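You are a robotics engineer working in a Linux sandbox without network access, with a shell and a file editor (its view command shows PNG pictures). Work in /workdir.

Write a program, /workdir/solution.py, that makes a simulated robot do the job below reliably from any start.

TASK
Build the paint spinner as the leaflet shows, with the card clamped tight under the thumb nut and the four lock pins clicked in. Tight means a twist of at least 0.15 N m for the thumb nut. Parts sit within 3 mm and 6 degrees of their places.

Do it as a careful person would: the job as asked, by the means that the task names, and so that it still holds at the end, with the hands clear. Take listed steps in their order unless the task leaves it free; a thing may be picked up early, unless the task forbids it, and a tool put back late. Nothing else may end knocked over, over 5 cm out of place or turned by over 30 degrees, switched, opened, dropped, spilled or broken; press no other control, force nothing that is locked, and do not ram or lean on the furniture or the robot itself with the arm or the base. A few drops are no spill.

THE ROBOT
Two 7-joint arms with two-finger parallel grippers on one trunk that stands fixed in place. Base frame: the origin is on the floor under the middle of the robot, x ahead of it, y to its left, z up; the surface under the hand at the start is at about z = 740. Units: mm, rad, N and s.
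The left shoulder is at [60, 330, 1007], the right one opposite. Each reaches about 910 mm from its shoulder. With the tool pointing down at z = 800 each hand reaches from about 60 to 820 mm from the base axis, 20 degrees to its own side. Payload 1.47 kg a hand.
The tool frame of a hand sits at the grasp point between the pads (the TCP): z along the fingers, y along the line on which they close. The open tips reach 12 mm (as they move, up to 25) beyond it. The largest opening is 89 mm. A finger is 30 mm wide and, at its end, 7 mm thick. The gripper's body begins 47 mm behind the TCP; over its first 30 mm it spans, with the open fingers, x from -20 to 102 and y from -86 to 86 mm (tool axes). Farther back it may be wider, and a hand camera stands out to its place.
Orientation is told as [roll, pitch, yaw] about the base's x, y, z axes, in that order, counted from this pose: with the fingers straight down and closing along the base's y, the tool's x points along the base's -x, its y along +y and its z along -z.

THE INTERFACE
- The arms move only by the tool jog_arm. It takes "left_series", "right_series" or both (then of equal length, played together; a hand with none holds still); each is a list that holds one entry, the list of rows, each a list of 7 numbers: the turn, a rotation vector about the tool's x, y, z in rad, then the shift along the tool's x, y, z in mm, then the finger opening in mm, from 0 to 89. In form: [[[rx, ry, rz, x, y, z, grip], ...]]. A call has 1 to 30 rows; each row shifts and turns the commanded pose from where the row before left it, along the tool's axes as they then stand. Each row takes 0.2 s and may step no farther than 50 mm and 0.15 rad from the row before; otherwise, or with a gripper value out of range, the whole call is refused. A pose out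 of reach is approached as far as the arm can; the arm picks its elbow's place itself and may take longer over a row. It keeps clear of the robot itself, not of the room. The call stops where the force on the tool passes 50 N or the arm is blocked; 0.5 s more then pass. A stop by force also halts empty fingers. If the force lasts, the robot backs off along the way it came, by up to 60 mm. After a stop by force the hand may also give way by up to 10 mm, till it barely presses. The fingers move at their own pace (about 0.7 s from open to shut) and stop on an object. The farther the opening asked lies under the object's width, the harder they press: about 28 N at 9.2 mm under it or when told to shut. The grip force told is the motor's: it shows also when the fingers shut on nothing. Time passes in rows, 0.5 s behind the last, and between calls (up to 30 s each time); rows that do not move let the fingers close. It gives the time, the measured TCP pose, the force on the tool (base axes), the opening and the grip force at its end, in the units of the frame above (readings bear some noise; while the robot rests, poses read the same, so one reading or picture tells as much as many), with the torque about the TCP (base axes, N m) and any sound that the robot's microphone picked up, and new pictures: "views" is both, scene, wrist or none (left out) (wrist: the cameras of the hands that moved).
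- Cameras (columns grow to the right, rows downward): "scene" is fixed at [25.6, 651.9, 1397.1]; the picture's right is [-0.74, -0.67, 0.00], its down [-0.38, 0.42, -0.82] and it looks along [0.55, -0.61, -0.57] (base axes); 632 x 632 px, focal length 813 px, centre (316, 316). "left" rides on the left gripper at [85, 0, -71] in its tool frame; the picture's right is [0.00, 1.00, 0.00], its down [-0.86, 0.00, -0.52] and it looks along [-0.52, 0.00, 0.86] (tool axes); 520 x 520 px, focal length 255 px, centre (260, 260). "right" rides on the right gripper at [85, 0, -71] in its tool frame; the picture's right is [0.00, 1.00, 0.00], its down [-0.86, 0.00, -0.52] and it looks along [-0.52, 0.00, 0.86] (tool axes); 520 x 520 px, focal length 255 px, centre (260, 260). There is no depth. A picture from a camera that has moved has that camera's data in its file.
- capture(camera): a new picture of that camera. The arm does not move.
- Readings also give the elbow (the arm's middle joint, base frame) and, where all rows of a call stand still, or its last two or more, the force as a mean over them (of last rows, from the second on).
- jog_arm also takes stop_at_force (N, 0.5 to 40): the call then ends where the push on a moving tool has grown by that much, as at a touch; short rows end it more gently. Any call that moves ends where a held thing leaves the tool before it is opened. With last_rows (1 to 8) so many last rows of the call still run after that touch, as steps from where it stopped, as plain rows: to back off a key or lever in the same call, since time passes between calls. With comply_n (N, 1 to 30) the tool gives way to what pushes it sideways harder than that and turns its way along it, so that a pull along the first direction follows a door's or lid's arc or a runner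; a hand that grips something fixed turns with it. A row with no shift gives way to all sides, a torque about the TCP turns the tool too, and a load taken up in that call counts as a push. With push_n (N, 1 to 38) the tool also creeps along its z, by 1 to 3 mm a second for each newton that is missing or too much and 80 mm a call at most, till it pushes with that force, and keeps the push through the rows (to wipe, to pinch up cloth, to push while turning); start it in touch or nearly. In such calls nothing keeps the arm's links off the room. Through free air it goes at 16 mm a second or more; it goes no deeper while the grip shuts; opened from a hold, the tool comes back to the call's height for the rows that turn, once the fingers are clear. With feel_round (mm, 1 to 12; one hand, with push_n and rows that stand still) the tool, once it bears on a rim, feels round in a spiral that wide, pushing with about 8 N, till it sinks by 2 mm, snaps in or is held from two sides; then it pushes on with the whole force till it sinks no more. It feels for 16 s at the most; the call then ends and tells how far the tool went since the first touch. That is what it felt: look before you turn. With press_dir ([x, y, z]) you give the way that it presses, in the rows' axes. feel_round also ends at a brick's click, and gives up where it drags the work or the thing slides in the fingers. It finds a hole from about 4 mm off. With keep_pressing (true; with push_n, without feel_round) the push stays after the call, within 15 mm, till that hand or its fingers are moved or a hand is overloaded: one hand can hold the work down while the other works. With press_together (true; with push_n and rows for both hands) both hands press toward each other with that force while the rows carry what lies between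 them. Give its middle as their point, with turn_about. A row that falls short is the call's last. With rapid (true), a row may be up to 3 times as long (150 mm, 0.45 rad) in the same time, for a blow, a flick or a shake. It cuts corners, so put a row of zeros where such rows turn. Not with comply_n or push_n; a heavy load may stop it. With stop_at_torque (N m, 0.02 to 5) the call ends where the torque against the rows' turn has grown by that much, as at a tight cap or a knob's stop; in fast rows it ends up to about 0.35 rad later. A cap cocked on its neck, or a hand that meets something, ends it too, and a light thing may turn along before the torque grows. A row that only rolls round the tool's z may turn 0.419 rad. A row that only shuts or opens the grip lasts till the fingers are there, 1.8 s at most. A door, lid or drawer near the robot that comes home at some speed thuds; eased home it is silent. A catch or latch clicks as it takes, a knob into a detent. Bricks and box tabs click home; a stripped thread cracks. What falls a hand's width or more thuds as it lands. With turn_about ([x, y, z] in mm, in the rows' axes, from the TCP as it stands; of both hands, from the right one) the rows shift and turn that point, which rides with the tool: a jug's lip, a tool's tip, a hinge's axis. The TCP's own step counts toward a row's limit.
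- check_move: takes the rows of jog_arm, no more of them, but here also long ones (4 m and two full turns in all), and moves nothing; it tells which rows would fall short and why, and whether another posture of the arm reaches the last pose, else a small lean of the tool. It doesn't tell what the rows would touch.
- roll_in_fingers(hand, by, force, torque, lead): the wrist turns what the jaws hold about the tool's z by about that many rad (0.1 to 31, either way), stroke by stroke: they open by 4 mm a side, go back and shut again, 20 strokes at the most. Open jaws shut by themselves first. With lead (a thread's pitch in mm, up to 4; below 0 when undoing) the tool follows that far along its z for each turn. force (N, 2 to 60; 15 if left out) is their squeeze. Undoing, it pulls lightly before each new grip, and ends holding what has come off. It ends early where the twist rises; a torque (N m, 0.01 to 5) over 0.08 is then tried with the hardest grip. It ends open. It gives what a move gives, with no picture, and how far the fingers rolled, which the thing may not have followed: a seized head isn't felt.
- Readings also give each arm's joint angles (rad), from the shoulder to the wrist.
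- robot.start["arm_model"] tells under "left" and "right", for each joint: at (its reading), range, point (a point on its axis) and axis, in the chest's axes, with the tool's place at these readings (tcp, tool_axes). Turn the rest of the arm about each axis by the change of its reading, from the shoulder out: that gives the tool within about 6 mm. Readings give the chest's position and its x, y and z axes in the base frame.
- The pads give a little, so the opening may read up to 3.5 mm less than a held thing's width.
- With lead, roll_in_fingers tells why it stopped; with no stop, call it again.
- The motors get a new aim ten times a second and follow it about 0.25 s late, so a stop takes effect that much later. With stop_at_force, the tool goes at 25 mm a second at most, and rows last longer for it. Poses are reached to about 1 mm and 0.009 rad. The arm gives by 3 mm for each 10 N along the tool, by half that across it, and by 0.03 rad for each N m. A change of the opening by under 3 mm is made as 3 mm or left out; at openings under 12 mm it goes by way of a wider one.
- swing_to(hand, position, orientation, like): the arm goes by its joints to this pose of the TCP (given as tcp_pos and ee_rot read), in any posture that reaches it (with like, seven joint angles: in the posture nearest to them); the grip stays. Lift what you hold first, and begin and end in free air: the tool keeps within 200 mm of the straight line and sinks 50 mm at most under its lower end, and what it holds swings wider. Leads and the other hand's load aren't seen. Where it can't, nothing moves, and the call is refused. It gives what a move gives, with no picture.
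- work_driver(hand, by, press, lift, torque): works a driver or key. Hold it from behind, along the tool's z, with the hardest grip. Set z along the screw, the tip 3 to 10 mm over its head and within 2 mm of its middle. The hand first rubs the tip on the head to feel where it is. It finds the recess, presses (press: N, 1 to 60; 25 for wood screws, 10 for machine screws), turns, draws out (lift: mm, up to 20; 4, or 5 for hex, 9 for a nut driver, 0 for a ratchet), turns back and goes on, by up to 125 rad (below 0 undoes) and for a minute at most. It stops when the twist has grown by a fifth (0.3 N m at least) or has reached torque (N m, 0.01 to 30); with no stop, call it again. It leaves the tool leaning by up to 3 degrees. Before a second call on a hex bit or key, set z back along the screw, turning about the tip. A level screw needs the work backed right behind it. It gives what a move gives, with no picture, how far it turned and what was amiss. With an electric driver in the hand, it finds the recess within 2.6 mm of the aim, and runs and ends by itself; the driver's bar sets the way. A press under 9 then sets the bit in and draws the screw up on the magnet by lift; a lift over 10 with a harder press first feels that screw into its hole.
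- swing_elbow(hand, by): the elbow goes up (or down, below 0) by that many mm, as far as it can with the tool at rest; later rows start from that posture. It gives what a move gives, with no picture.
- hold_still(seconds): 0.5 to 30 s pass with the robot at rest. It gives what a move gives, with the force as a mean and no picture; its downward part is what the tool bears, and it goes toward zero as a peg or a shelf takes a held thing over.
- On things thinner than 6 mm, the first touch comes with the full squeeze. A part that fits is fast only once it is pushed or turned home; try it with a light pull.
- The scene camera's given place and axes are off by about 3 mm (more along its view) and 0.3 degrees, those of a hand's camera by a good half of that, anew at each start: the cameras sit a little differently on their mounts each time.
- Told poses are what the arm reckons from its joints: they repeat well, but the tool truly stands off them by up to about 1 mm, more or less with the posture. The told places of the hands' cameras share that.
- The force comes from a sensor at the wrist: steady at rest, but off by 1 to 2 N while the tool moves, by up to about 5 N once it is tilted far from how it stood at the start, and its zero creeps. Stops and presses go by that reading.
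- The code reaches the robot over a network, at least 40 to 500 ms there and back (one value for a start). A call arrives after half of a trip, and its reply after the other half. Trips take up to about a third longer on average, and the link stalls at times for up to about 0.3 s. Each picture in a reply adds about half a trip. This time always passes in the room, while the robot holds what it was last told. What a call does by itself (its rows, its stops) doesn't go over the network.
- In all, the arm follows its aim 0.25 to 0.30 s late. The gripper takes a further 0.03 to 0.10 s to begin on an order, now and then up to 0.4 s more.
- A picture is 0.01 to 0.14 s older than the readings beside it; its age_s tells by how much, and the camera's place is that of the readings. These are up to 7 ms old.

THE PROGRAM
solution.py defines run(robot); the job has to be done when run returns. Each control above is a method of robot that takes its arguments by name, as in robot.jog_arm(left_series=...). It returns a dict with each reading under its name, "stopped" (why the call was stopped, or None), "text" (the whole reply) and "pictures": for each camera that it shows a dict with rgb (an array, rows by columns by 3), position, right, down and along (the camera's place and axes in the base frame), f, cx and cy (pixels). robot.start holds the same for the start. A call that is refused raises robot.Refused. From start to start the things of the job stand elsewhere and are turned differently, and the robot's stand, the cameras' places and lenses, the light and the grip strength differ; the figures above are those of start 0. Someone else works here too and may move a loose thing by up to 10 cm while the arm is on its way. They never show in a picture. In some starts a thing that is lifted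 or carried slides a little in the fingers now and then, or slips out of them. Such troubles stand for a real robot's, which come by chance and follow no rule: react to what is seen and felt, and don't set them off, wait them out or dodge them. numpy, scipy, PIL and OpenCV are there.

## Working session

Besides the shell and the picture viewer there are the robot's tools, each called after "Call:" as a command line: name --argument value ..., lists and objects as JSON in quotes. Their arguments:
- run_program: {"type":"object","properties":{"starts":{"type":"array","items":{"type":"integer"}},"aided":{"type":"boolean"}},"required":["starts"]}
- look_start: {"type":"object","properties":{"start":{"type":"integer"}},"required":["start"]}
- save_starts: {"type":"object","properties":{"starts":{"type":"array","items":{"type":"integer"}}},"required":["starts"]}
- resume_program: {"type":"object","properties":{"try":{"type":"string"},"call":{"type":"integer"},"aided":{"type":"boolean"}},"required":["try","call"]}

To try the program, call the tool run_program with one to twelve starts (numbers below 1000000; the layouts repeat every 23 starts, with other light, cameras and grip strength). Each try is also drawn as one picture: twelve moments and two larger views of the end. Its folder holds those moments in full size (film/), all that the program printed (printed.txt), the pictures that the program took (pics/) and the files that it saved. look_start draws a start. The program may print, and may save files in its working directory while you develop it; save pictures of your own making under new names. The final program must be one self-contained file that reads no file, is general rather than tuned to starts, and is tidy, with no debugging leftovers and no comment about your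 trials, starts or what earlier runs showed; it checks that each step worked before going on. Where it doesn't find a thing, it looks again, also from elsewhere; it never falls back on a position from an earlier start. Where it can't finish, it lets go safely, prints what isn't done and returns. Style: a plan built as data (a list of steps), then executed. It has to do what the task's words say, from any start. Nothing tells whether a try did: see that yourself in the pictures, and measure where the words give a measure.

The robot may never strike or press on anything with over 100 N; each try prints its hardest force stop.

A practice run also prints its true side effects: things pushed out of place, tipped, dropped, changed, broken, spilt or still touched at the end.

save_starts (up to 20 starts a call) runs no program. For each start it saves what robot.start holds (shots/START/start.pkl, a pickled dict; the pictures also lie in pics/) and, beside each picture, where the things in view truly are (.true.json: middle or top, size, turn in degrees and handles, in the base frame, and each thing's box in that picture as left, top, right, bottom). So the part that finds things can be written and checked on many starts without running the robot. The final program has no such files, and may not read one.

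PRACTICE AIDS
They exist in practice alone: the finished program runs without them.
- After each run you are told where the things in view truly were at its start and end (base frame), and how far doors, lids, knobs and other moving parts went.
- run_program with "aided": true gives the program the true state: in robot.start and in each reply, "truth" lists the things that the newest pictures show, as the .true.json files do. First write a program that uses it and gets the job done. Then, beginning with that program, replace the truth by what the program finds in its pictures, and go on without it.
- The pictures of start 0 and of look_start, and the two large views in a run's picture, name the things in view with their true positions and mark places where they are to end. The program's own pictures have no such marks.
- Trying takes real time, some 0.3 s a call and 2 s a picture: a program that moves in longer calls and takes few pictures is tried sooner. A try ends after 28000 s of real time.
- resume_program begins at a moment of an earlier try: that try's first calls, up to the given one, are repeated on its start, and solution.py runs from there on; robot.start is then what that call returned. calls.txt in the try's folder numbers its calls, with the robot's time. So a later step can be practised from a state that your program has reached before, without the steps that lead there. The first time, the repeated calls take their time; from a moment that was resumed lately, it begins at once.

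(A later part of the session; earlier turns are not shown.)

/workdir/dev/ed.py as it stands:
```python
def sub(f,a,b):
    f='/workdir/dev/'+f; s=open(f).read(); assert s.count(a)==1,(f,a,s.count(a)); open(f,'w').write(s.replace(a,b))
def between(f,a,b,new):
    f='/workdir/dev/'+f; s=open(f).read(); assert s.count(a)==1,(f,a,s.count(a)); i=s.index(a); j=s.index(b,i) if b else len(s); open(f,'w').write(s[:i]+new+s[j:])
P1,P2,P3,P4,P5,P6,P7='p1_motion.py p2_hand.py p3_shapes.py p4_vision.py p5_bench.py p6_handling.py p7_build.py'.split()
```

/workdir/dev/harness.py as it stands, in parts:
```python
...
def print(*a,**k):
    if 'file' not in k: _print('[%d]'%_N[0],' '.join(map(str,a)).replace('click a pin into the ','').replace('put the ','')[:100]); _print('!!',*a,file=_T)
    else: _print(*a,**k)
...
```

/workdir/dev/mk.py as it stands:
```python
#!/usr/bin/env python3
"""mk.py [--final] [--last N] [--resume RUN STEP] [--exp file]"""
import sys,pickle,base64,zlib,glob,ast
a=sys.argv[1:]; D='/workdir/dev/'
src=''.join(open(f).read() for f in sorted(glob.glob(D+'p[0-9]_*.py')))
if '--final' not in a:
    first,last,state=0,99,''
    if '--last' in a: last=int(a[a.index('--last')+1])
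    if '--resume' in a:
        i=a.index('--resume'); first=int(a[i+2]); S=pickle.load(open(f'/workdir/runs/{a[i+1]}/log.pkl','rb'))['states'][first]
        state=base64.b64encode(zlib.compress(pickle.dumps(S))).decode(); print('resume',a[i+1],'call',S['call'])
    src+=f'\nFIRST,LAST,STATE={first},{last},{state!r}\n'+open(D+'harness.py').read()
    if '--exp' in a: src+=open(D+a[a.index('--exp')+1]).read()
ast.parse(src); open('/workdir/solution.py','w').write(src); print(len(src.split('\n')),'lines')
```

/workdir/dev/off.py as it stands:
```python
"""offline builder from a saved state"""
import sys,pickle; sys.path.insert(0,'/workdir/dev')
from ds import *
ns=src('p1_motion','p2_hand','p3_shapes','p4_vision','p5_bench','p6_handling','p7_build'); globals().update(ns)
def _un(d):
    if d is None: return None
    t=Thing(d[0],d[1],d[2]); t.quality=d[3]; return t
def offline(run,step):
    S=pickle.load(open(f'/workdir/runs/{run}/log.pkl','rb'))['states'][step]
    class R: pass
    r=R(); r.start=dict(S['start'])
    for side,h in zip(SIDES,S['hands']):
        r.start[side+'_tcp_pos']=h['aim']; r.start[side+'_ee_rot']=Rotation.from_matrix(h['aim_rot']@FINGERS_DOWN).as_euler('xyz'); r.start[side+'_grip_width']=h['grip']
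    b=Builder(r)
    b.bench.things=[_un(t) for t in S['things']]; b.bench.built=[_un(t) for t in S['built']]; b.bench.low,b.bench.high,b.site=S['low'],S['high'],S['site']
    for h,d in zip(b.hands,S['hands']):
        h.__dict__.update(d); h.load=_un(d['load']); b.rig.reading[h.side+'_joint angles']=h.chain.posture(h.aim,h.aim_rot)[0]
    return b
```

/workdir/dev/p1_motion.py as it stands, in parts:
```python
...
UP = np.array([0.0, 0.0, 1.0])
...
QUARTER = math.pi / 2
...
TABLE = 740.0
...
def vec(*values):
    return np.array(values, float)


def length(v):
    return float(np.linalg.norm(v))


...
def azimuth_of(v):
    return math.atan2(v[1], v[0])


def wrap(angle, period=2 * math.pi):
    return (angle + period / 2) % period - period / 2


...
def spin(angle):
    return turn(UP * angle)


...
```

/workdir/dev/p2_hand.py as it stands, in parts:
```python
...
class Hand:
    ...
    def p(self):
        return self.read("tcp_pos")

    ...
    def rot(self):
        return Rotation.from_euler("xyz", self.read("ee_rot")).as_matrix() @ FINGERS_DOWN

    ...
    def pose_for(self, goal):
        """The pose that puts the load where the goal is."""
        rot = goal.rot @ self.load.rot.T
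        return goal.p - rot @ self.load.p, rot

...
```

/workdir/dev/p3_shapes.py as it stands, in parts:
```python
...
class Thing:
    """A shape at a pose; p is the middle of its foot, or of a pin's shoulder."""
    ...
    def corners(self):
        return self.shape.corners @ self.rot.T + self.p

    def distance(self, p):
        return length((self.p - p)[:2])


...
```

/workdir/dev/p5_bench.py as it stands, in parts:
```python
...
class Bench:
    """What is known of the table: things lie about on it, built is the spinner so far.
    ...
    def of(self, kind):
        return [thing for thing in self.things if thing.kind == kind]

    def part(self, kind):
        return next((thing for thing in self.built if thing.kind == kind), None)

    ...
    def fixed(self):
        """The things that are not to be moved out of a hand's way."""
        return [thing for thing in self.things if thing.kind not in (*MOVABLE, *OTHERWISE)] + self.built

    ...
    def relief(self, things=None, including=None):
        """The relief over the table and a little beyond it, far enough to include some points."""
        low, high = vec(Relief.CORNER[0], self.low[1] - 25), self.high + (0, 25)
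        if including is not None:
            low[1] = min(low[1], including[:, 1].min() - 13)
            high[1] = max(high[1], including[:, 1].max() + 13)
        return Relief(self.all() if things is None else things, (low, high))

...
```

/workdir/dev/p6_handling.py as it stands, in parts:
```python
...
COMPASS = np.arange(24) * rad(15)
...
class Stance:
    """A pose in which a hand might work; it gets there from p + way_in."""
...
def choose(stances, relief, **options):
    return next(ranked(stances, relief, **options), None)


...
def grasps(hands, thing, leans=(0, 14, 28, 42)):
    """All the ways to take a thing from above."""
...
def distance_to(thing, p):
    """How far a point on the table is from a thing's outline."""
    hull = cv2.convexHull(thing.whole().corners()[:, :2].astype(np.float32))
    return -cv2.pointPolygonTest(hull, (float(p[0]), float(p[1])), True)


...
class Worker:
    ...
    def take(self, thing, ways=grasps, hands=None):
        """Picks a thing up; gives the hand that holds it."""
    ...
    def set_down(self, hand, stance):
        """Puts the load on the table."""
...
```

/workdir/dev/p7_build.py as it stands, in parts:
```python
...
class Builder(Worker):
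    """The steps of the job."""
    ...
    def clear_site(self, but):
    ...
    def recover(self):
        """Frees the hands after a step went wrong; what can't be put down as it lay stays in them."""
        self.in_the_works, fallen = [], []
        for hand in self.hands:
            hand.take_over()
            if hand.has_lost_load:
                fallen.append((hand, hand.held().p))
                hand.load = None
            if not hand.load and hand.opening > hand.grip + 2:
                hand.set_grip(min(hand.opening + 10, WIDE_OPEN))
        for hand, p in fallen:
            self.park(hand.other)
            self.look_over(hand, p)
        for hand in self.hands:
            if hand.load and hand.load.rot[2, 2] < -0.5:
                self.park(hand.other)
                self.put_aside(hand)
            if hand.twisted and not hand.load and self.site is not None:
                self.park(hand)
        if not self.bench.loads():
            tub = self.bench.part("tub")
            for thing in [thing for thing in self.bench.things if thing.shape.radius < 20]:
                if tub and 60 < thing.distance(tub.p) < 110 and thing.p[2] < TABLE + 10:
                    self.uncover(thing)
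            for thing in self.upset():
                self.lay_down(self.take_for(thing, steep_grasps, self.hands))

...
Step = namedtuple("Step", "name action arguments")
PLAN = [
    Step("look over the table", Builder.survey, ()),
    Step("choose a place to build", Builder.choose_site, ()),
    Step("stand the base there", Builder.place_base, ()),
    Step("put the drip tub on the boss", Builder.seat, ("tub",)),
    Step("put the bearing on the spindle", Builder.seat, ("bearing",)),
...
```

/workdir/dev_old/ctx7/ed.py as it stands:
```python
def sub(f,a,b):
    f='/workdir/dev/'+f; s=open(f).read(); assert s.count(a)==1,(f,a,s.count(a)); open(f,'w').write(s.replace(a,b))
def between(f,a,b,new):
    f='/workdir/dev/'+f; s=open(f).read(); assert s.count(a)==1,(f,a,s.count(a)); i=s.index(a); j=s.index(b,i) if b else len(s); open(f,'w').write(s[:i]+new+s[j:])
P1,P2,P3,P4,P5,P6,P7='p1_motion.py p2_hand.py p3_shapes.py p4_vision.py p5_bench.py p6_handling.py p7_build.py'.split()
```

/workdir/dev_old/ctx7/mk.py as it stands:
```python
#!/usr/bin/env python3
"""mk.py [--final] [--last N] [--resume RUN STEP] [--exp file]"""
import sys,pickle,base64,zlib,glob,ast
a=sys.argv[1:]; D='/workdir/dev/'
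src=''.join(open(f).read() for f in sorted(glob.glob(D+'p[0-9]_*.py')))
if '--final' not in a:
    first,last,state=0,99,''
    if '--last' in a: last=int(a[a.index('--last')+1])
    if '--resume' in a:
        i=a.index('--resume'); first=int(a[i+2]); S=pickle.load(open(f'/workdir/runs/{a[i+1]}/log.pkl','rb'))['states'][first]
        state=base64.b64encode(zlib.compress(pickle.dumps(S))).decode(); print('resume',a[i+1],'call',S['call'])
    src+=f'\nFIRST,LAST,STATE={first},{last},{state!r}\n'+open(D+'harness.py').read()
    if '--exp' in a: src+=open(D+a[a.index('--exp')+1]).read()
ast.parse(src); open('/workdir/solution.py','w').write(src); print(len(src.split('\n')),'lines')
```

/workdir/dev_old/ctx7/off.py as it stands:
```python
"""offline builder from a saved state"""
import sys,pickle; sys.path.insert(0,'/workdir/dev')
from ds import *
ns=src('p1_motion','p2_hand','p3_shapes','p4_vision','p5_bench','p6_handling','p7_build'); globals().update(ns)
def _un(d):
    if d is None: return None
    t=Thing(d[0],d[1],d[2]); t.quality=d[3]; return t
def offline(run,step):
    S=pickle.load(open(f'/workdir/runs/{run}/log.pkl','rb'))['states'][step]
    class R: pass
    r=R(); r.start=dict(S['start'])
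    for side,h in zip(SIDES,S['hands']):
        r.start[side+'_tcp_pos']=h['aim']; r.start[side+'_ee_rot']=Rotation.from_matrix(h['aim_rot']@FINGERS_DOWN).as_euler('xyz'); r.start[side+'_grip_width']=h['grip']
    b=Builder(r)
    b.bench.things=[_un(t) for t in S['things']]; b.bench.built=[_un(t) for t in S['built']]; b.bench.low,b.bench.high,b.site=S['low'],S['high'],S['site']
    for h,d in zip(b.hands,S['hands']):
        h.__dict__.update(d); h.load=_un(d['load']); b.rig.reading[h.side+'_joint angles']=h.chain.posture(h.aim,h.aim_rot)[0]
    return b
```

```bash
cd /workdir && for d in runs/05[0-9]_* runs/060_*; do if [ -f $d/printed.txt ]; then n=$(grep -c "" $d/printed.txt); echo "== $d"; cut -c1-130 $d/printed.txt | sed 's/^\[[0-9]*\] //' | grep -v '^calls' | sed 's/stopped in row [0-9]*//' | uniq -c | head -9; fi; done 2>/dev/null | tail -230
```

```text
      1 stand the base there: the right hand was stopped:  (right hand): the held thing left
      1 bearing on the spindle: INDUCED platter row 9/9 at [598. 472. 839.]
      1 bearing on the spindle: INDUCED bearing row 6/13 at [698. 194. 846.]
      1 thumb nut on the stud: INDUCED nut row 10/15 at [ 598. -123.  882.]
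      1 splash collar on the tub: INDUCED collar row 5/11 at [ 684. -167.  880.]
== runs/051_start6
      1 stand the base there: INDUCED base row 5/6 at [594. -30. 844.]
      1 drip tub on the boss: the tub is not where it was
      1 drip tub on the boss: INDUCED tub row 15/18 at [613. -30. 884.]
      1 bearing on the spindle: INDUCED bearing row 7/16 at [536. 221. 844.]
      1 platter on the bearing: INDUCED platter row 8/12 at [576.  64. 883.]
      1 thumb nut on the stud: INDUCED nut row 14/15 at [596. -30. 915.]
      1 splash collar on the tub: INDUCED collar row 16/18 at [606.   2. 921.]
      7 splash collar on the tub: the spinner is not to be seen
      1 Not done: splash collar on the tub; fake far left; fake far right; fake near left; fake near right; 
== runs/051_start8
      1 stand the base there: the base is not where it was
      1 drip tub on the boss: INDUCED tub row 11/15 at [646.  36. 882.]
      1 bearing on the spindle: INDUCED bearing row 13/16 at [639.  64. 880.]
      1 platter on the bearing: INDUCED platter row 10/15 at [594. 128. 882.]
      1 thumb nut on the stud: INDUCED nut row 9/14 at [ 619. -123.  878.]
      1 splash collar on the tub: INDUCED collar row 7/15 at [ 747. -135.  924.]
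      1 fake far left: INDUCED pin row 10/21 at [528. -72. 858.]
      1 pins lacking 1
      1 fake far right: INDUCED pin row 5/13 at [651. 128. 909.]
== runs/052_start74
      1 drip tub on the boss: the tub is not where it was
      1 The paint spinner is built.
== runs/052_start75
      1 The paint spinner is built.
== runs/052_start76
      1 far right lug: swing_to was refused: it found no way there; nothing moved
      1 near left lug: the pin is not where it was
      1 The paint spinner is built.
== runs/052_start77
      1 drip tub on the boss: the tub is not where it was
      1 near right lug: the fingers met something at the pin
      1 The paint spinner is built.
== runs/052_start78
      1 The paint spinner is built.
== runs/052_start79
      1 The paint spinner is built.
== runs/052_start80
      1 near left lug: the pin is not where it was
      1 The paint spinner is built.
== runs/052_start81
      1 thumb nut on the stud: the nut does not sit right
      2 thumb nut on the stud: the fingers missed the nut
      1 thumb nut on the stud: the nut is not where it was
      1 thumb nut on the stud: the nut slipped out of the fingers
      3 thumb nut on the stud: the nut is not to be seen
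      1 Not done: thumb nut on the stud; tighten the thumb nut; splash collar on the tub; far left lug; far 
== runs/052_start82
      1 thumb nut on the stud: the nut is not where it was
      1 The paint spinner is built.
== runs/052_start83
      8 tighten the thumb nut: the spinner is not to be seen
      1 Not done: tighten the thumb nut; splash collar on the tub; far left lug; far right lug; near left lu
== runs/052_start84
      1 stand the base there: the left hand was stopped:  (left hand): the held thing left t
      1 near left lug: the right hand was stopped:  (right hand): the held thing left the t
      1 near right lug: the pin does not lie as it seemed
      1 The paint spinner is built.
== runs/052_start85
      1 bearing on the spindle: the left hand was stopped:  (left hand): the held thing lef
      1 The paint spinner is built.
== runs/053_start86
      1 near right lug: the fingers met something at the pin
      1 The paint spinner is built.
== runs/053_start87
      1 The paint spinner is built.
== runs/053_start88
      1 The paint spinner is built.
== runs/053_start89
      1 far left lug: the pin does not go in
      1 The paint spinner is built.
== runs/053_start90
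      1 far left lug: the pin does not go in
      1 far right lug: the pin does not go in
      1 The paint spinner is built.
== runs/053_start91
      1 far right lug: the left hand was stopped:  (left hand): the held thing left the tool
      1 far right lug: the pin does not lie as it seemed
      1 The paint spinner is built.
== runs/053_start92
      1 drip tub on the boss: the tub is not where it was
      1 far right lug: the left hand was stopped:  (left hand): the held thing left the too
      1 far right lug: the pin slipped out of the fingers
      1 far right lug: the pin does not lie as it seemed
      8 near right lug: the pin is not to be seen
      1 Not done: near right lug; take the hands away
== runs/053_start93
      1 The paint spinner is built.
== runs/053_start94
      3 far left lug: the pin does not go in
      1 far right lug: the right hand was stopped:  (right hand): the held thing left the t
      1 near left lug: the right hand was stopped:  (right hand): the held thing left the to
      8 near right lug: no hand can get at a pin
      1 Not done: near right lug; take the hands away
== runs/053_start95
      1 The paint spinner is built.
== runs/053_start96
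      1 The paint spinner is built.
== runs/053_start97
      1 The paint spinner is built.
== runs/054_start94
      1 far left lug: the pin does not go in
      1 The paint spinner is built.
== runs/055_start94
      1 The paint spinner is built.
== runs/056_start94
      2 near right lug: the pin is not where it was
      2 near right lug: the pin does not go in
      1 The paint spinner is built.
== runs/057_start100
      1 put the thumb nut on the stud: the nut is not where it was
      1 The paint spinner is built.
== runs/057_start101
      1 stand the base there: the base slipped out of the fingers
      1 click a pin into the near left lug: the left hand was stopped:  (left hand): the held thing left the tool; the co
      1 click a pin into the near right lug: the right hand was stopped:  (right hand): the held thing left the tool; the
      1 click a pin into the near right lug: the pin slipped out of the fingers
      1 click a pin into the near right lug: the left hand was stopped:  (left hand): the held thing left the tool; the co
      1 The paint spinner is built.
== runs/057_start102
      1 click a pin into the far left lug: the pin is not where it was
      1 The paint spinner is built.
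== runs/057_start103
      1 stand the base there: the base is not where it was
      1 click a pin into the near right lug: the left hand was stopped:  (left hand): the held thing left the tool; the c
      1 click a pin into the near right lug: the pin does not lie as it seemed
      1 click a pin into the near right lug: the left hand was stopped:  (left hand): the held thing left the tool; the c
      1 The paint spinner is built.
== runs/057_start104
      1 stand the base there: the right hand was stopped:  (right hand): the held thing left the tool; the commanded pose 
      1 click a pin into the far left lug: the right hand was stopped:  (right hand): the held thing left the tool; the c
      1 click a pin into the far right lug: the left hand was stopped:  (left hand): the held thing left the tool; the com
      1 click a pin into the far right lug: the pin does not lie as it seemed
      1 click a pin into the far right lug: the standing pin is not where it was
      1 click a pin into the far right lug: the right hand was stopped:  (right hand): the held thing left the tool; the 
      1 click a pin into the near left lug: the pin does not lie as it seemed
      1 The paint spinner is built.
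== runs/057_start105
      1 click a pin into the far right lug: the pin does not go in
      7 click a pin into the far right lug: the spinner is not to be seen
      1 Not done: click a pin into the far right lug; click a pin into the near left lug; click a pin into the near right lug; take the ha
== runs/057_start106
      1 put the thumb nut on the stud: the right hand was stopped:  (right hand): the held thing left the tool; the comman
      5 put the thumb nut on the stud: the nut does not sit right
      1 put the thumb nut on the stud: the nut does not go in
      1 put the thumb nut on the stud: the nut met something above the table
      1 the nut met something above the table
      1 Not done: put the thumb nut on the stud; tighten the thumb nut; put the splash collar on the tub; click a pin into the far left lu
== runs/057_start107
      1 click a pin into the near left lug: the right hand was stopped:  (right hand): the held thing left the tool; the 
      1 The paint spinner is built.
== runs/057_start98
      1 The paint spinner is built.
== runs/057_start99
      1 put the bearing on the spindle: the left hand was stopped:  (left hand): the held thing left the tool; the comman
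      1 click a pin into the far left lug: the pin slipped out of the fingers
      1 click a pin into the near left lug: the pin is not where it was
      1 click a pin into the near left lug: the pin slipped out of the fingers
      1 The paint spinner is built.
== runs/058_start105
      1 after flip [('thumb nut', [573.0, -433.0, 748.0], 180)] ['nut']
      1 thumb nut on the stud: the nut's thread did not take
      1 The paint spinner is built.
== runs/058_start106
      1 after flip [] ['nut']
      1 drip tub on the boss: the left hand was stopped:  (left hand): the held thing left t
      1 thumb nut on the stud: the nut's thread did not take
      1 The paint spinner is built.
== runs/058_start99
      1 site and flip: no hand can get at it
      7 site and flip: the nut is not to be seen
      1 Not done: site and flip; stand the base there; drip tub on the boss; bearing on the spindle; platter
== runs/059_start102
      1 after flip [('thumb nut', [539.0, -457.0, 748.0], 180)] ['nut']
      1 The paint spinner is built.
== runs/059_start103
      1 after flip [('thumb nut', [534.0, -440.0, 748.0], 180)] ['nut']
      1 The paint spinner is built.
== runs/059_start104
      1 after flip [('thumb nut', [523.0, -461.0, 748.0], 180)] ['nut']
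      1 The paint spinner is built.
== runs/059_start99
      1 after flip [('thumb nut', [644.0, -404.0, 747.0], 0)] ['nut']
      1 The paint spinner is built.
== runs/060_start108
      1 stand the base there: the right hand was stopped:  (right hand): the held thing left the tool; the commanded pose 
      1 click a pin into the near right lug: the right hand was stopped:  (right hand): the held thing left the tool; the
      1 click a pin into the near right lug: the left hand was stopped:  (left hand): the held thing left the tool; the co
      1 click a pin into the near right lug: the pin does not lie as it seemed
      1 The paint spinner is built.
== runs/060_start109
      2 stand the base there: the base slipped out of the fingers
      1 The paint spinner is built.
== runs/060_start110
      1 stand the base there: the base is not where it was
      1 put the platter on the bearing: the left hand was stopped:  (left hand): the held thing left the tool; the comman
      1 click a pin into the far left lug: the right hand was stopped:  (right hand): the held thing left the tool; the c
      1 The paint spinner is built.
== runs/060_start111
      1 click a pin into the far right lug: the pin is not where it was
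      1 The paint spinner is built.
== runs/060_start112
      1 The paint spinner is built.
== runs/060_start113
      1 click a pin into the near left lug: the left hand was stopped:  (left hand): the held thing left the tool; the co
      8 click a pin into the near right lug: no hand can get at a pin
      1 Not done: click a pin into the near right lug; take the hands away
== runs/060_start114
      1 The paint spinner is built.
== runs/060_start115
      1 put the bearing on the spindle: the bearing is not where it was
      1 The paint spinner is built.
== runs/060_start116
      1 The paint spinner is built.
== runs/060_start117
      1 click a pin into the far left lug: the pin slipped out of the fingers
      1 click a pin into the far left lug: the pin does not lie as it seemed
      1 The paint spinner is built.
== runs/060_start118
      1 put the platter on the bearing: the left hand was stopped:  (left hand): the held thing left the tool; the command
      1 click a pin into the far left lug: the left hand was stopped:  (left hand): the held thing left the tool; the comm
      1 The paint spinner is built.
== runs/060_start119
      1 put the splash collar on the tub: the collar is not where it was
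      1 The paint spinner is built.
```

```bash
cd /workdir && cat > dev/_e.py <<'EOF'
from ed import *
sub(P7,"thing.p[2] < TABLE + 10:","thing.p[2] < TABLE + 35:")
EOF
(cd dev && python3 _e.py) && cat > dev/x_perch.py <<'EOF'

def plant(b):
    b.clear_site(but="tub")
    base=b.bench.part("base"); holder=b.bench.of("pin holder")[0]
    tub=Thing("tub",vec(*base.p[:2],TABLE+22),base.rot); collar=Thing("collar",vec(*base.p[:2],TABLE+47),base.rot)
    full=b.bench.relief(b.bench.fixed()+[tub,collar])
    spots=[vec(*(holder.p+holder.rot@vec(x,y,0))[:2],TABLE+22.6) for x in range(-60,61,4) for y in (-10,-5,0,5,10)]
    spots=sorted((p for p in spots if base.distance(p)>82 and abs(wrap(azimuth_of(p-base.p)-base.yaw,QUARTER))<0.35),key=base.distance)[:6]
    hard=[Thing("pin",p,spin(a)) for p in spots for a in COMPASS]
    hard=[t for t in hard if min(base.distance(c) for c in t.corners())>72 and not choose(grasps(b.hands,t),full)]
    print('hard poses',len(hard),'of',len(spots)*24)
    if not hard: raise SystemExit
    pin=min(b.bench.of("pin"),key=lambda t:t.distance(hard[0].p))
    hand=b.take(pin,upright_grasps)
    stances=[Stance(hand,*hand.pose_for(g),hand.load_width+10,0,30*UP,goal=g) for g in hard]
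    thing=b.set_down(hand,choose(stances,b.bench.relief()))
    print('planted',thing.p,'r',base.distance(thing.p))
    b.clear_site=lambda but:None
    _PLANTED.append(thing); b.bench.things.remove(thing)
_PLANTED=[]
_search_for=Bench.search_for
def _sf(s,views,kind,count,quality=0.0,perch=None):
    if _PLANTED and "pin" in kind and perch is not None and sum(t.kind=="pin" for t in s.built)<_HIDE[0]: return
    return _search_for(s,views,kind,count,quality,perch)
Bench.search_for=_sf
_HIDE=[3]
_uncover=Builder.uncover
def _unc(b,thing):
    before=b.bench.part("tub").p.copy(); _uncover(b,thing)
    d=b.bench.part("tub").p-before
    if length(d)>3: print('dragged',d,'for',thing.kind,thing.p)
Builder.uncover=_unc
PLAN.insert(3,Step('plant',plant,()))
EOF
python3 dev/mk.py --exp x_perch.py && cat > dev/t_perch2.py <<'EOF'
import sys; sys.path.insert(0,'/workdir/dev')
from off import *
import glob,os
seen=set()
for f in sorted(glob.glob('/workdir/runs/05[23]_start*/log.pkl')):
    name=f.split('/')[-2]; n=int(name.split('start')[1])
    if n%23 in seen: continue
    try: b=offline(name,3)
    except Exception as e: continue
    seen.add(n%23)
    base=b.bench.part("base"); holder=b.bench.of("pin holder")[0]
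    tub=Thing("tub",vec(*base.p[:2],TABLE+22),base.rot); collar=Thing("collar",vec(*base.p[:2],TABLE+47),base.rot)
    full=b.bench.relief(b.bench.fixed()+[tub,collar])
    spots=[vec(*(holder.p+holder.rot@vec(x,y,0))[:2],TABLE+22.6) for x in range(-60,61,4) for y in (-10,-5,0,5,10)]
    spots=sorted((p for p in spots if base.distance(p)>82 and abs(wrap(azimuth_of(p-base.p)-base.yaw,QUARTER))<0.35),key=base.distance)[:2]
    hard=[Thing("pin",p,spin(a)) for p in spots for a in COMPASS[::2]]
    hard=[t for t in hard if min(base.distance(c) for c in t.corners())>72 and not choose(grasps(b.hands,t),full)]
    print(name,n%23,round(distance_to(holder,base.p)),len(spots),len(hard),flush=True)
EOF
timeout 400 python3 dev/t_perch2.py
```

```text
2509 lines
052_start74 5 72 2 4
052_start75 6 72 2 8
052_start76 7 76 2 8
052_start77 8 65 2 10
052_start78 9 81 2 4
052_start79 10 73 2 5
052_start80 11 72 2 4
052_start81 12 114 2 0
052_start82 13 67 2 6
052_start83 14 72 2 7
052_start84 15 72 2 6
052_start85 16 105 2 0
053_start86 17 241 2 0
053_start87 18 72 2 4
053_start88 19 68 2 0
053_start89 20 72 2 8
053_start90 21 77 2 6
053_start91 22 71 2 9
053_start92 0 94 0 0
053_start93 1 65 2 9
053_start94 2 70 2 9
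053_start95 3 92 2 0
053_start96 4 69 2 9
```

Call:
run_program --starts '[113,119,75,77,91,93]'

```text
start 113: the program ran to its end; ended at 1104 s after 727 calls; force stops 0; side effects: none; picture: runs/061_start113/film.png
truly, at the start (base frame, mm): spinner base middle [611.0, -34.0, 768.0], turned -67.0 degrees; drip tub middle [647.0, 173.0, 755.0], turned 169.0 degrees; thrust bearing middle [600.0, 335.0, 745.0], turned -98.0 degrees; spinner platter middle [434.0, 236.0, 757.0], turned 98.0 degrees; spin card middle [455.0, -211.0, 759.0], turned -115.0 degrees; splash collar middle [651.0, -329.0, 759.0], turned -17.0 degrees; thumb nut middle [375.0, -320.0, 747.0], turned 13.0 degrees; lock pin middle [358.0, -120.0, 747.0], turned 83.0 degrees; lock pin middle [422.0, 58.0, 747.0], turned 54.0 degrees; lock pin middle [412.0, -434.0, 747.0], turned -28.0 degrees; lock pin middle [468.0, -306.0, 747.0], turned -26.0 degrees; platter rest middle [455.0, 125.0, 749.0], turned -90.0 degrees; card rest middle [455.0, -211.0, 749.0], turned -115.0 degrees; pin holder middle [455.0, -50.0, 748.0], turned -90.0 degrees; spinner leaflet middle [893.0, -44.0, 873.0], turned -95.0 degrees
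truly, at the end (base frame, mm): spinner base middle [574.0, 5.0, 768.0], turned -98.0 degrees; drip tub middle [575.0, 5.0, 777.0], turned 172.0 degrees; spinner platter middle [574.0, 5.0, 801.0], turned 62.0 degrees; spin card middle [575.0, 5.0, 802.0], turned -160.0 degrees; splash collar middle [575.0, 5.0, 806.0], turned -8.0 degrees; thumb nut middle [574.0, 5.0, 810.0], turned 4.0 degrees; lock pin middle [624.0, -59.0, 797.0], turned 36.0 degrees; lock pin middle [510.0, -44.0, 797.0], turned -25.0 degrees; lock pin middle [639.0, 54.0, 797.0], turned -53.0 degrees; lock pin middle [526.0, 70.0, 797.0], turned 9.0 degrees; platter rest middle [455.0, 125.0, 749.0], turned -90.0 degrees; card rest middle [455.0, -210.0, 749.0], turned -115.0 degrees; pin holder middle [455.0, -50.0, 748.0], turned -90.0 degrees
[39] stand the base there: the base is not where it was
[61] hard poses 54 of 144
[84] planted [463.59   9.87 762.6 ] r 86.71429436355808
[532] near left lug: the right hand was stopped: stopped in row 8 (right hand): the held thing left the to
[633] near right lug: the pin is not where it was
[644] dragged [29.65  4.12  0.  ] for pin [464.98   9.33 762.6 ]
[727] The paint spinner is built.
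calls 727 time 1104.1

start 119: the program ran to its end; ended at 1182 s after 695 calls; force stops 0; side effects: none; picture: runs/061_start119/film.png
truly, at the start (base frame, mm): spinner base middle [732.0, -47.0, 768.0], turned 76.0 degrees; drip tub middle [734.0, 129.0, 755.0], turned -94.0 degrees; thrust bearing middle [729.0, 290.0, 745.0], turned 140.0 degrees; spinner platter middle [687.0, 325.0, 757.0], turned -81.0 degrees; spin card middle [494.0, -178.0, 759.0], turned -69.0 degrees; splash collar middle [742.0, -245.0, 759.0], turned 169.0 degrees; thumb nut middle [525.0, -341.0, 747.0], turned -138.0 degrees; lock pin middle [481.0, 254.0, 747.0], turned 41.0 degrees; lock pin middle [616.0, -3.0, 747.0], turned -146.0 degrees; lock pin middle [618.0, 148.0, 747.0], turned -31.0 degrees; lock pin middle [602.0, -299.0, 747.0], turned -40.0 degrees; card rest middle [494.0, -178.0, 749.0], turned -69.0 degrees; pin holder middle [555.0, 0.0, 748.0], turned -90.0 degrees
truly, at the end (base frame, mm): spinner base middle [646.0, -1.0, 768.0], turned -180.0 degrees; drip tub middle [645.0, -1.0, 777.0], turned 0.0 degrees; spinner platter middle [646.0, -1.0, 801.0], turned -124.0 degrees; spin card middle [646.0, -1.0, 802.0], turned -80.0 degrees; splash collar middle [645.0, -1.0, 806.0], turned -180.0 degrees; thumb nut middle [646.0, -1.0, 810.0], turned -160.0 degrees; lock pin middle [559.0, 9.0, 763.0], turned -144.0 degrees; lock pin middle [702.0, 57.0, 797.0], turned -29.0 degrees; lock pin middle [588.0, 56.0, 797.0], turned 28.0 degrees; card rest middle [493.0, -178.0, 749.0], turned -70.0 degrees; platter rest middle [555.0, 175.0, 749.0], turned -90.0 degrees; pin holder middle [555.0, 0.0, 748.0], turned -90.0 degrees
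[91] hard poses 58 of 144
[103] plant: there is no room for the pin
[111] hard poses 58 of 144
[131] planted [560.97   9.95 762.6 ] r 85.58919430761539
[671] near right lug: no hand can get at a pin
[674] near right lug: no hand can get at a pin
[677] near right lug: no hand can get at a pin
[680] near right lug: no hand can get at a pin
[683] near right lug: no hand can get at a pin
[686] near right lug: no hand can get at a pin
[689] near right lug: no hand can get at a pin
[692] near right lug: no hand can get at a pin
[695] Not done: near right lug; take the hands away
calls 695 time 1182.3

start 75: the program ran to its end; ended at 1518 s after 788 calls; force stops 0; side effects: none; picture: runs/061_start75/film.png
truly, at the start (base frame, mm): spinner base middle [657.0, -23.0, 768.0], turned -92.0 degrees; drip tub middle [743.0, 274.0, 755.0], turned 164.0 degrees; thrust bearing middle [506.0, 347.0, 745.0], turned -148.0 degrees; spinner platter middle [542.0, 221.0, 757.0], turned 22.0 degrees; spin card middle [509.0, -241.0, 759.0], turned -78.0 degrees; splash collar middle [681.0, -304.0, 759.0], turned -61.0 degrees; thumb nut middle [462.0, -353.0, 747.0], turned -145.0 degrees; lock pin middle [548.0, -25.0, 747.0], turned 16.0 degrees; lock pin middle [610.0, 87.0, 747.0], turned 17.0 degrees; lock pin middle [439.0, -54.0, 747.0], turned 138.0 degrees; lock pin middle [414.0, -267.0, 747.0], turned 103.0 degrees; platter rest middle [505.0, 125.0, 749.0], turned -90.0 degrees; pin holder middle [505.0, -50.0, 748.0], turned -90.0 degrees; card rest middle [509.0, -241.0, 749.0], turned -78.0 degrees
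truly, at the end (base frame, mm): spinner base middle [615.0, -26.0, 768.0], turned -80.0 degrees; drip tub middle [615.0, -25.0, 777.0], turned 100.0 degrees; spinner platter middle [615.0, -25.0, 801.0], turned 9.0 degrees; spin card middle [615.0, -25.0, 802.0], turned -121.0 degrees; splash collar middle [616.0, -25.0, 806.0], turned -80.0 degrees; thumb nut middle [615.0, -25.0, 810.0], turned -135.0 degrees; lock pin middle [682.0, -71.0, 797.0], turned 40.0 degrees; lock pin middle [549.0, 21.0, 797.0], turned 54.0 degrees; lock pin middle [569.0, -92.0, 798.0], turned 18.0 degrees; lock pin middle [661.0, 42.0, 797.0], turned -36.0 degrees; platter rest middle [505.0, 125.0, 749.0], turned -90.0 degrees; card rest middle [508.0, -240.0, 749.0], turned -77.0 degrees; pin holder middle [505.0, -50.0, 748.0], turned -90.0 degrees
[69] hard poses 26 of 144
[86] planted [513.78 -41.72 762.6 ] r 82.50950525600084
[688] near right lug: no hand can get at a pin
[699] dragged [21.33  3.45  0.  ] for pin [514.59 -36.3  762.6 ]
[788] The paint spinner is built.
calls 788 time 1517.5

start 77: the program ran to its end; ended at 1236 s after 786 calls; force stops 0; side effects: none; picture: runs/061_start77/film.png
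truly, at the start (base frame, mm): spinner base middle [660.0, 29.0, 768.0], turned -91.0 degrees; drip tub middle [704.0, 231.0, 755.0], turned 51.0 degrees; thrust bearing middle [628.0, 385.0, 745.0], turned 92.0 degrees; spinner platter middle [516.0, 354.0, 757.0], turned -172.0 degrees; spin card middle [523.0, -137.0, 759.0], turned -101.0 degrees; splash collar middle [793.0, -130.0, 759.0], turned -102.0 degrees; thumb nut middle [586.0, -309.0, 747.0], turned 122.0 degrees; lock pin middle [515.0, 163.0, 747.0], turned -26.0 degrees; lock pin middle [517.0, 28.0, 747.0], turned 88.0 degrees; lock pin middle [459.0, 45.0, 747.0], turned 78.0 degrees; lock pin middle [784.0, 69.0, 747.0], turned -32.0 degrees; card rest middle [523.0, -137.0, 749.0], turned -101.0 degrees; platter rest middle [555.0, 225.0, 749.0], turned -90.0 degrees; pin holder middle [555.0, 50.0, 748.0], turned -90.0 degrees
truly, at the end (base frame, mm): spinner base middle [638.0, 0.0, 768.0], turned -90.0 degrees; drip tub middle [638.0, 0.0, 777.0], turned 0.0 degrees; spinner platter middle [638.0, 0.0, 801.0], turned 171.0 degrees; spin card middle [639.0, -1.0, 802.0], turned -98.0 degrees; splash collar middle [638.0, 0.0, 806.0], turned -90.0 degrees; thumb nut middle [638.0, 0.0, 810.0], turned 129.0 degrees; lock pin middle [695.0, 57.0, 797.0], turned -46.0 degrees; lock pin middle [695.0, -57.0, 797.0], turned -124.0 degrees; lock pin middle [580.0, -57.0, 797.0], turned -58.0 degrees; lock pin middle [581.0, 58.0, 797.0], turned 12.0 degrees; card rest middle [524.0, -140.0, 749.0], turned -99.0 degrees; platter rest middle [555.0, 225.0, 749.0], turned -90.0 degrees; pin holder middle [555.0, 50.0, 748.0], turned -90.0 degrees
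[70] hard poses 42 of 144
[79] plant: there is no room for the pin
[87] hard poses 48 of 144
[108] planted [560.01  26.25 762.6 ] r 82.94491478676004
[673] near right lug: no hand can get at a pin
[679] near right lug: the pin is not where it was
[682] near right lug: no hand can get at a pin
[686] near right lug: no hand can get at it
[690] near right lug: no hand can get at a pin
[786] The paint spinner is built.
calls 786 time 1235.9

start 91: the program ran to its end; ended at 1146 s after 725 calls; force stops 0; side effects: none; picture: runs/061_start91/film.png
truly, at the start (base frame, mm): spinner base middle [662.0, -3.0, 768.0], turned 97.0 degrees; drip tub middle [687.0, 225.0, 755.0], turned -2.0 degrees; thrust bearing middle [763.0, 351.0, 745.0], turned 63.0 degrees; spinner platter middle [500.0, 426.0, 757.0], turned -167.0 degrees; spin card middle [465.0, -90.0, 759.0], turned -89.0 degrees; splash collar middle [750.0, -204.0, 759.0], turned 61.0 degrees; thumb nut middle [569.0, -212.0, 747.0], turned -67.0 degrees; lock pin middle [789.0, 4.0, 747.0], turned -47.0 degrees; lock pin middle [430.0, 108.0, 747.0], turned -173.0 degrees; lock pin middle [429.0, -7.0, 747.0], turned -39.0 degrees; lock pin middle [496.0, -223.0, 747.0], turned 172.0 degrees; platter rest middle [505.0, 225.0, 749.0], turned -90.0 degrees; pin holder middle [505.0, 50.0, 748.0], turned -90.0 degrees; card rest middle [465.0, -90.0, 749.0], turned -89.0 degrees
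truly, at the end (base frame, mm): spinner base middle [619.0, 5.0, 768.0], turned 85.0 degrees; drip tub middle [619.0, 5.0, 777.0], turned -6.0 degrees; spinner platter middle [619.0, 5.0, 801.0], turned 136.0 degrees; spin card middle [619.0, 5.0, 802.0], turned -85.0 degrees; splash collar middle [620.0, 6.0, 806.0], turned 85.0 degrees; thumb nut middle [619.0, 5.0, 810.0], turned -82.0 degrees; lock pin middle [568.0, 68.0, 797.0], turned 5.0 degrees; lock pin middle [671.0, -57.0, 797.0], turned 41.0 degrees; lock pin middle [557.0, -46.0, 797.0], turned -48.0 degrees; lock pin middle [682.0, 57.0, 797.0], turned -72.0 degrees; card rest middle [464.0, -93.0, 749.0], turned -92.0 degrees; platter rest middle [505.0, 225.0, 749.0], turned -90.0 degrees; pin holder middle [505.0, 50.0, 748.0], turned -90.0 degrees
[54] hard poses 28 of 144
[79] planted [513.    10.14 762.6 ] r 83.11948974291411
[609] near right lug: no hand can get at a pin
[621] dragged [27.15  5.41  0.  ] for pin [511.98   9.22 762.6 ]
[725] The paint spinner is built.
calls 725 time 1145.9

start 93: the program ran to its end; ended at 1182 s after 783 calls; force stops 0; side effects: none; picture: runs/061_start93/film.png
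truly, at the start (base frame, mm): spinner base middle [663.0, -125.0, 768.0], turned -176.0 degrees; drip tub middle [706.0, 91.0, 755.0], turned 66.0 degrees; thrust bearing middle [562.0, -41.0, 745.0], turned -128.0 degrees; spinner platter middle [507.0, 226.0, 757.0], turned -31.0 degrees; spin card middle [511.0, -272.0, 759.0], turned -86.0 degrees; splash collar middle [726.0, -357.0, 759.0], turned -179.0 degrees; thumb nut middle [417.0, -256.0, 747.0], turned -31.0 degrees; lock pin middle [702.0, -28.0, 747.0], turned -72.0 degrees; lock pin middle [487.0, 9.0, 747.0], turned -47.0 degrees; lock pin middle [606.0, -473.0, 747.0], turned 133.0 degrees; lock pin middle [573.0, -414.0, 747.0], turned 152.0 degrees; card rest middle [511.0, -272.0, 749.0], turned -86.0 degrees; platter rest middle [505.0, 75.0, 749.0], turned -90.0 degrees; pin holder middle [505.0, -100.0, 748.0], turned -90.0 degrees
truly, at the end (base frame, mm): spinner base middle [605.0, -38.0, 768.0], turned -170.0 degrees; drip tub middle [605.0, -37.0, 777.0], turned 10.0 degrees; spinner platter middle [605.0, -38.0, 801.0], turned -40.0 degrees; spin card middle [605.0, -37.0, 802.0], turned -50.0 degrees; splash collar middle [606.0, -37.0, 806.0], turned -170.0 degrees; thumb nut middle [605.0, -38.0, 810.0], turned -29.0 degrees; lock pin middle [539.0, 9.0, 797.0], turned 21.0 degrees; lock pin middle [559.0, -104.0, 797.0], turned -17.0 degrees; lock pin middle [652.0, 29.0, 797.0], turned -38.0 degrees; lock pin middle [672.0, -84.0, 797.0], turned 39.0 degrees; pin holder middle [505.0, -100.0, 748.0], turned -90.0 degrees; platter rest middle [505.0, 75.0, 749.0], turned -90.0 degrees; card rest middle [512.0, -271.0, 749.0], turned -88.0 degrees
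[87] hard poses 57 of 144
[98] plant: there is no room for the pin
[106] hard poses 57 of 144
[125] planted [508.75 -72.22 762.6 ] r 84.94502178599355
[679] near right lug: no hand can get at a pin
[691] dragged [15.57 10.11  0.  ] for pin [508.43 -71.9  762.6 ]
[783] The paint spinner is built.
calls 783 time 1182.3
```

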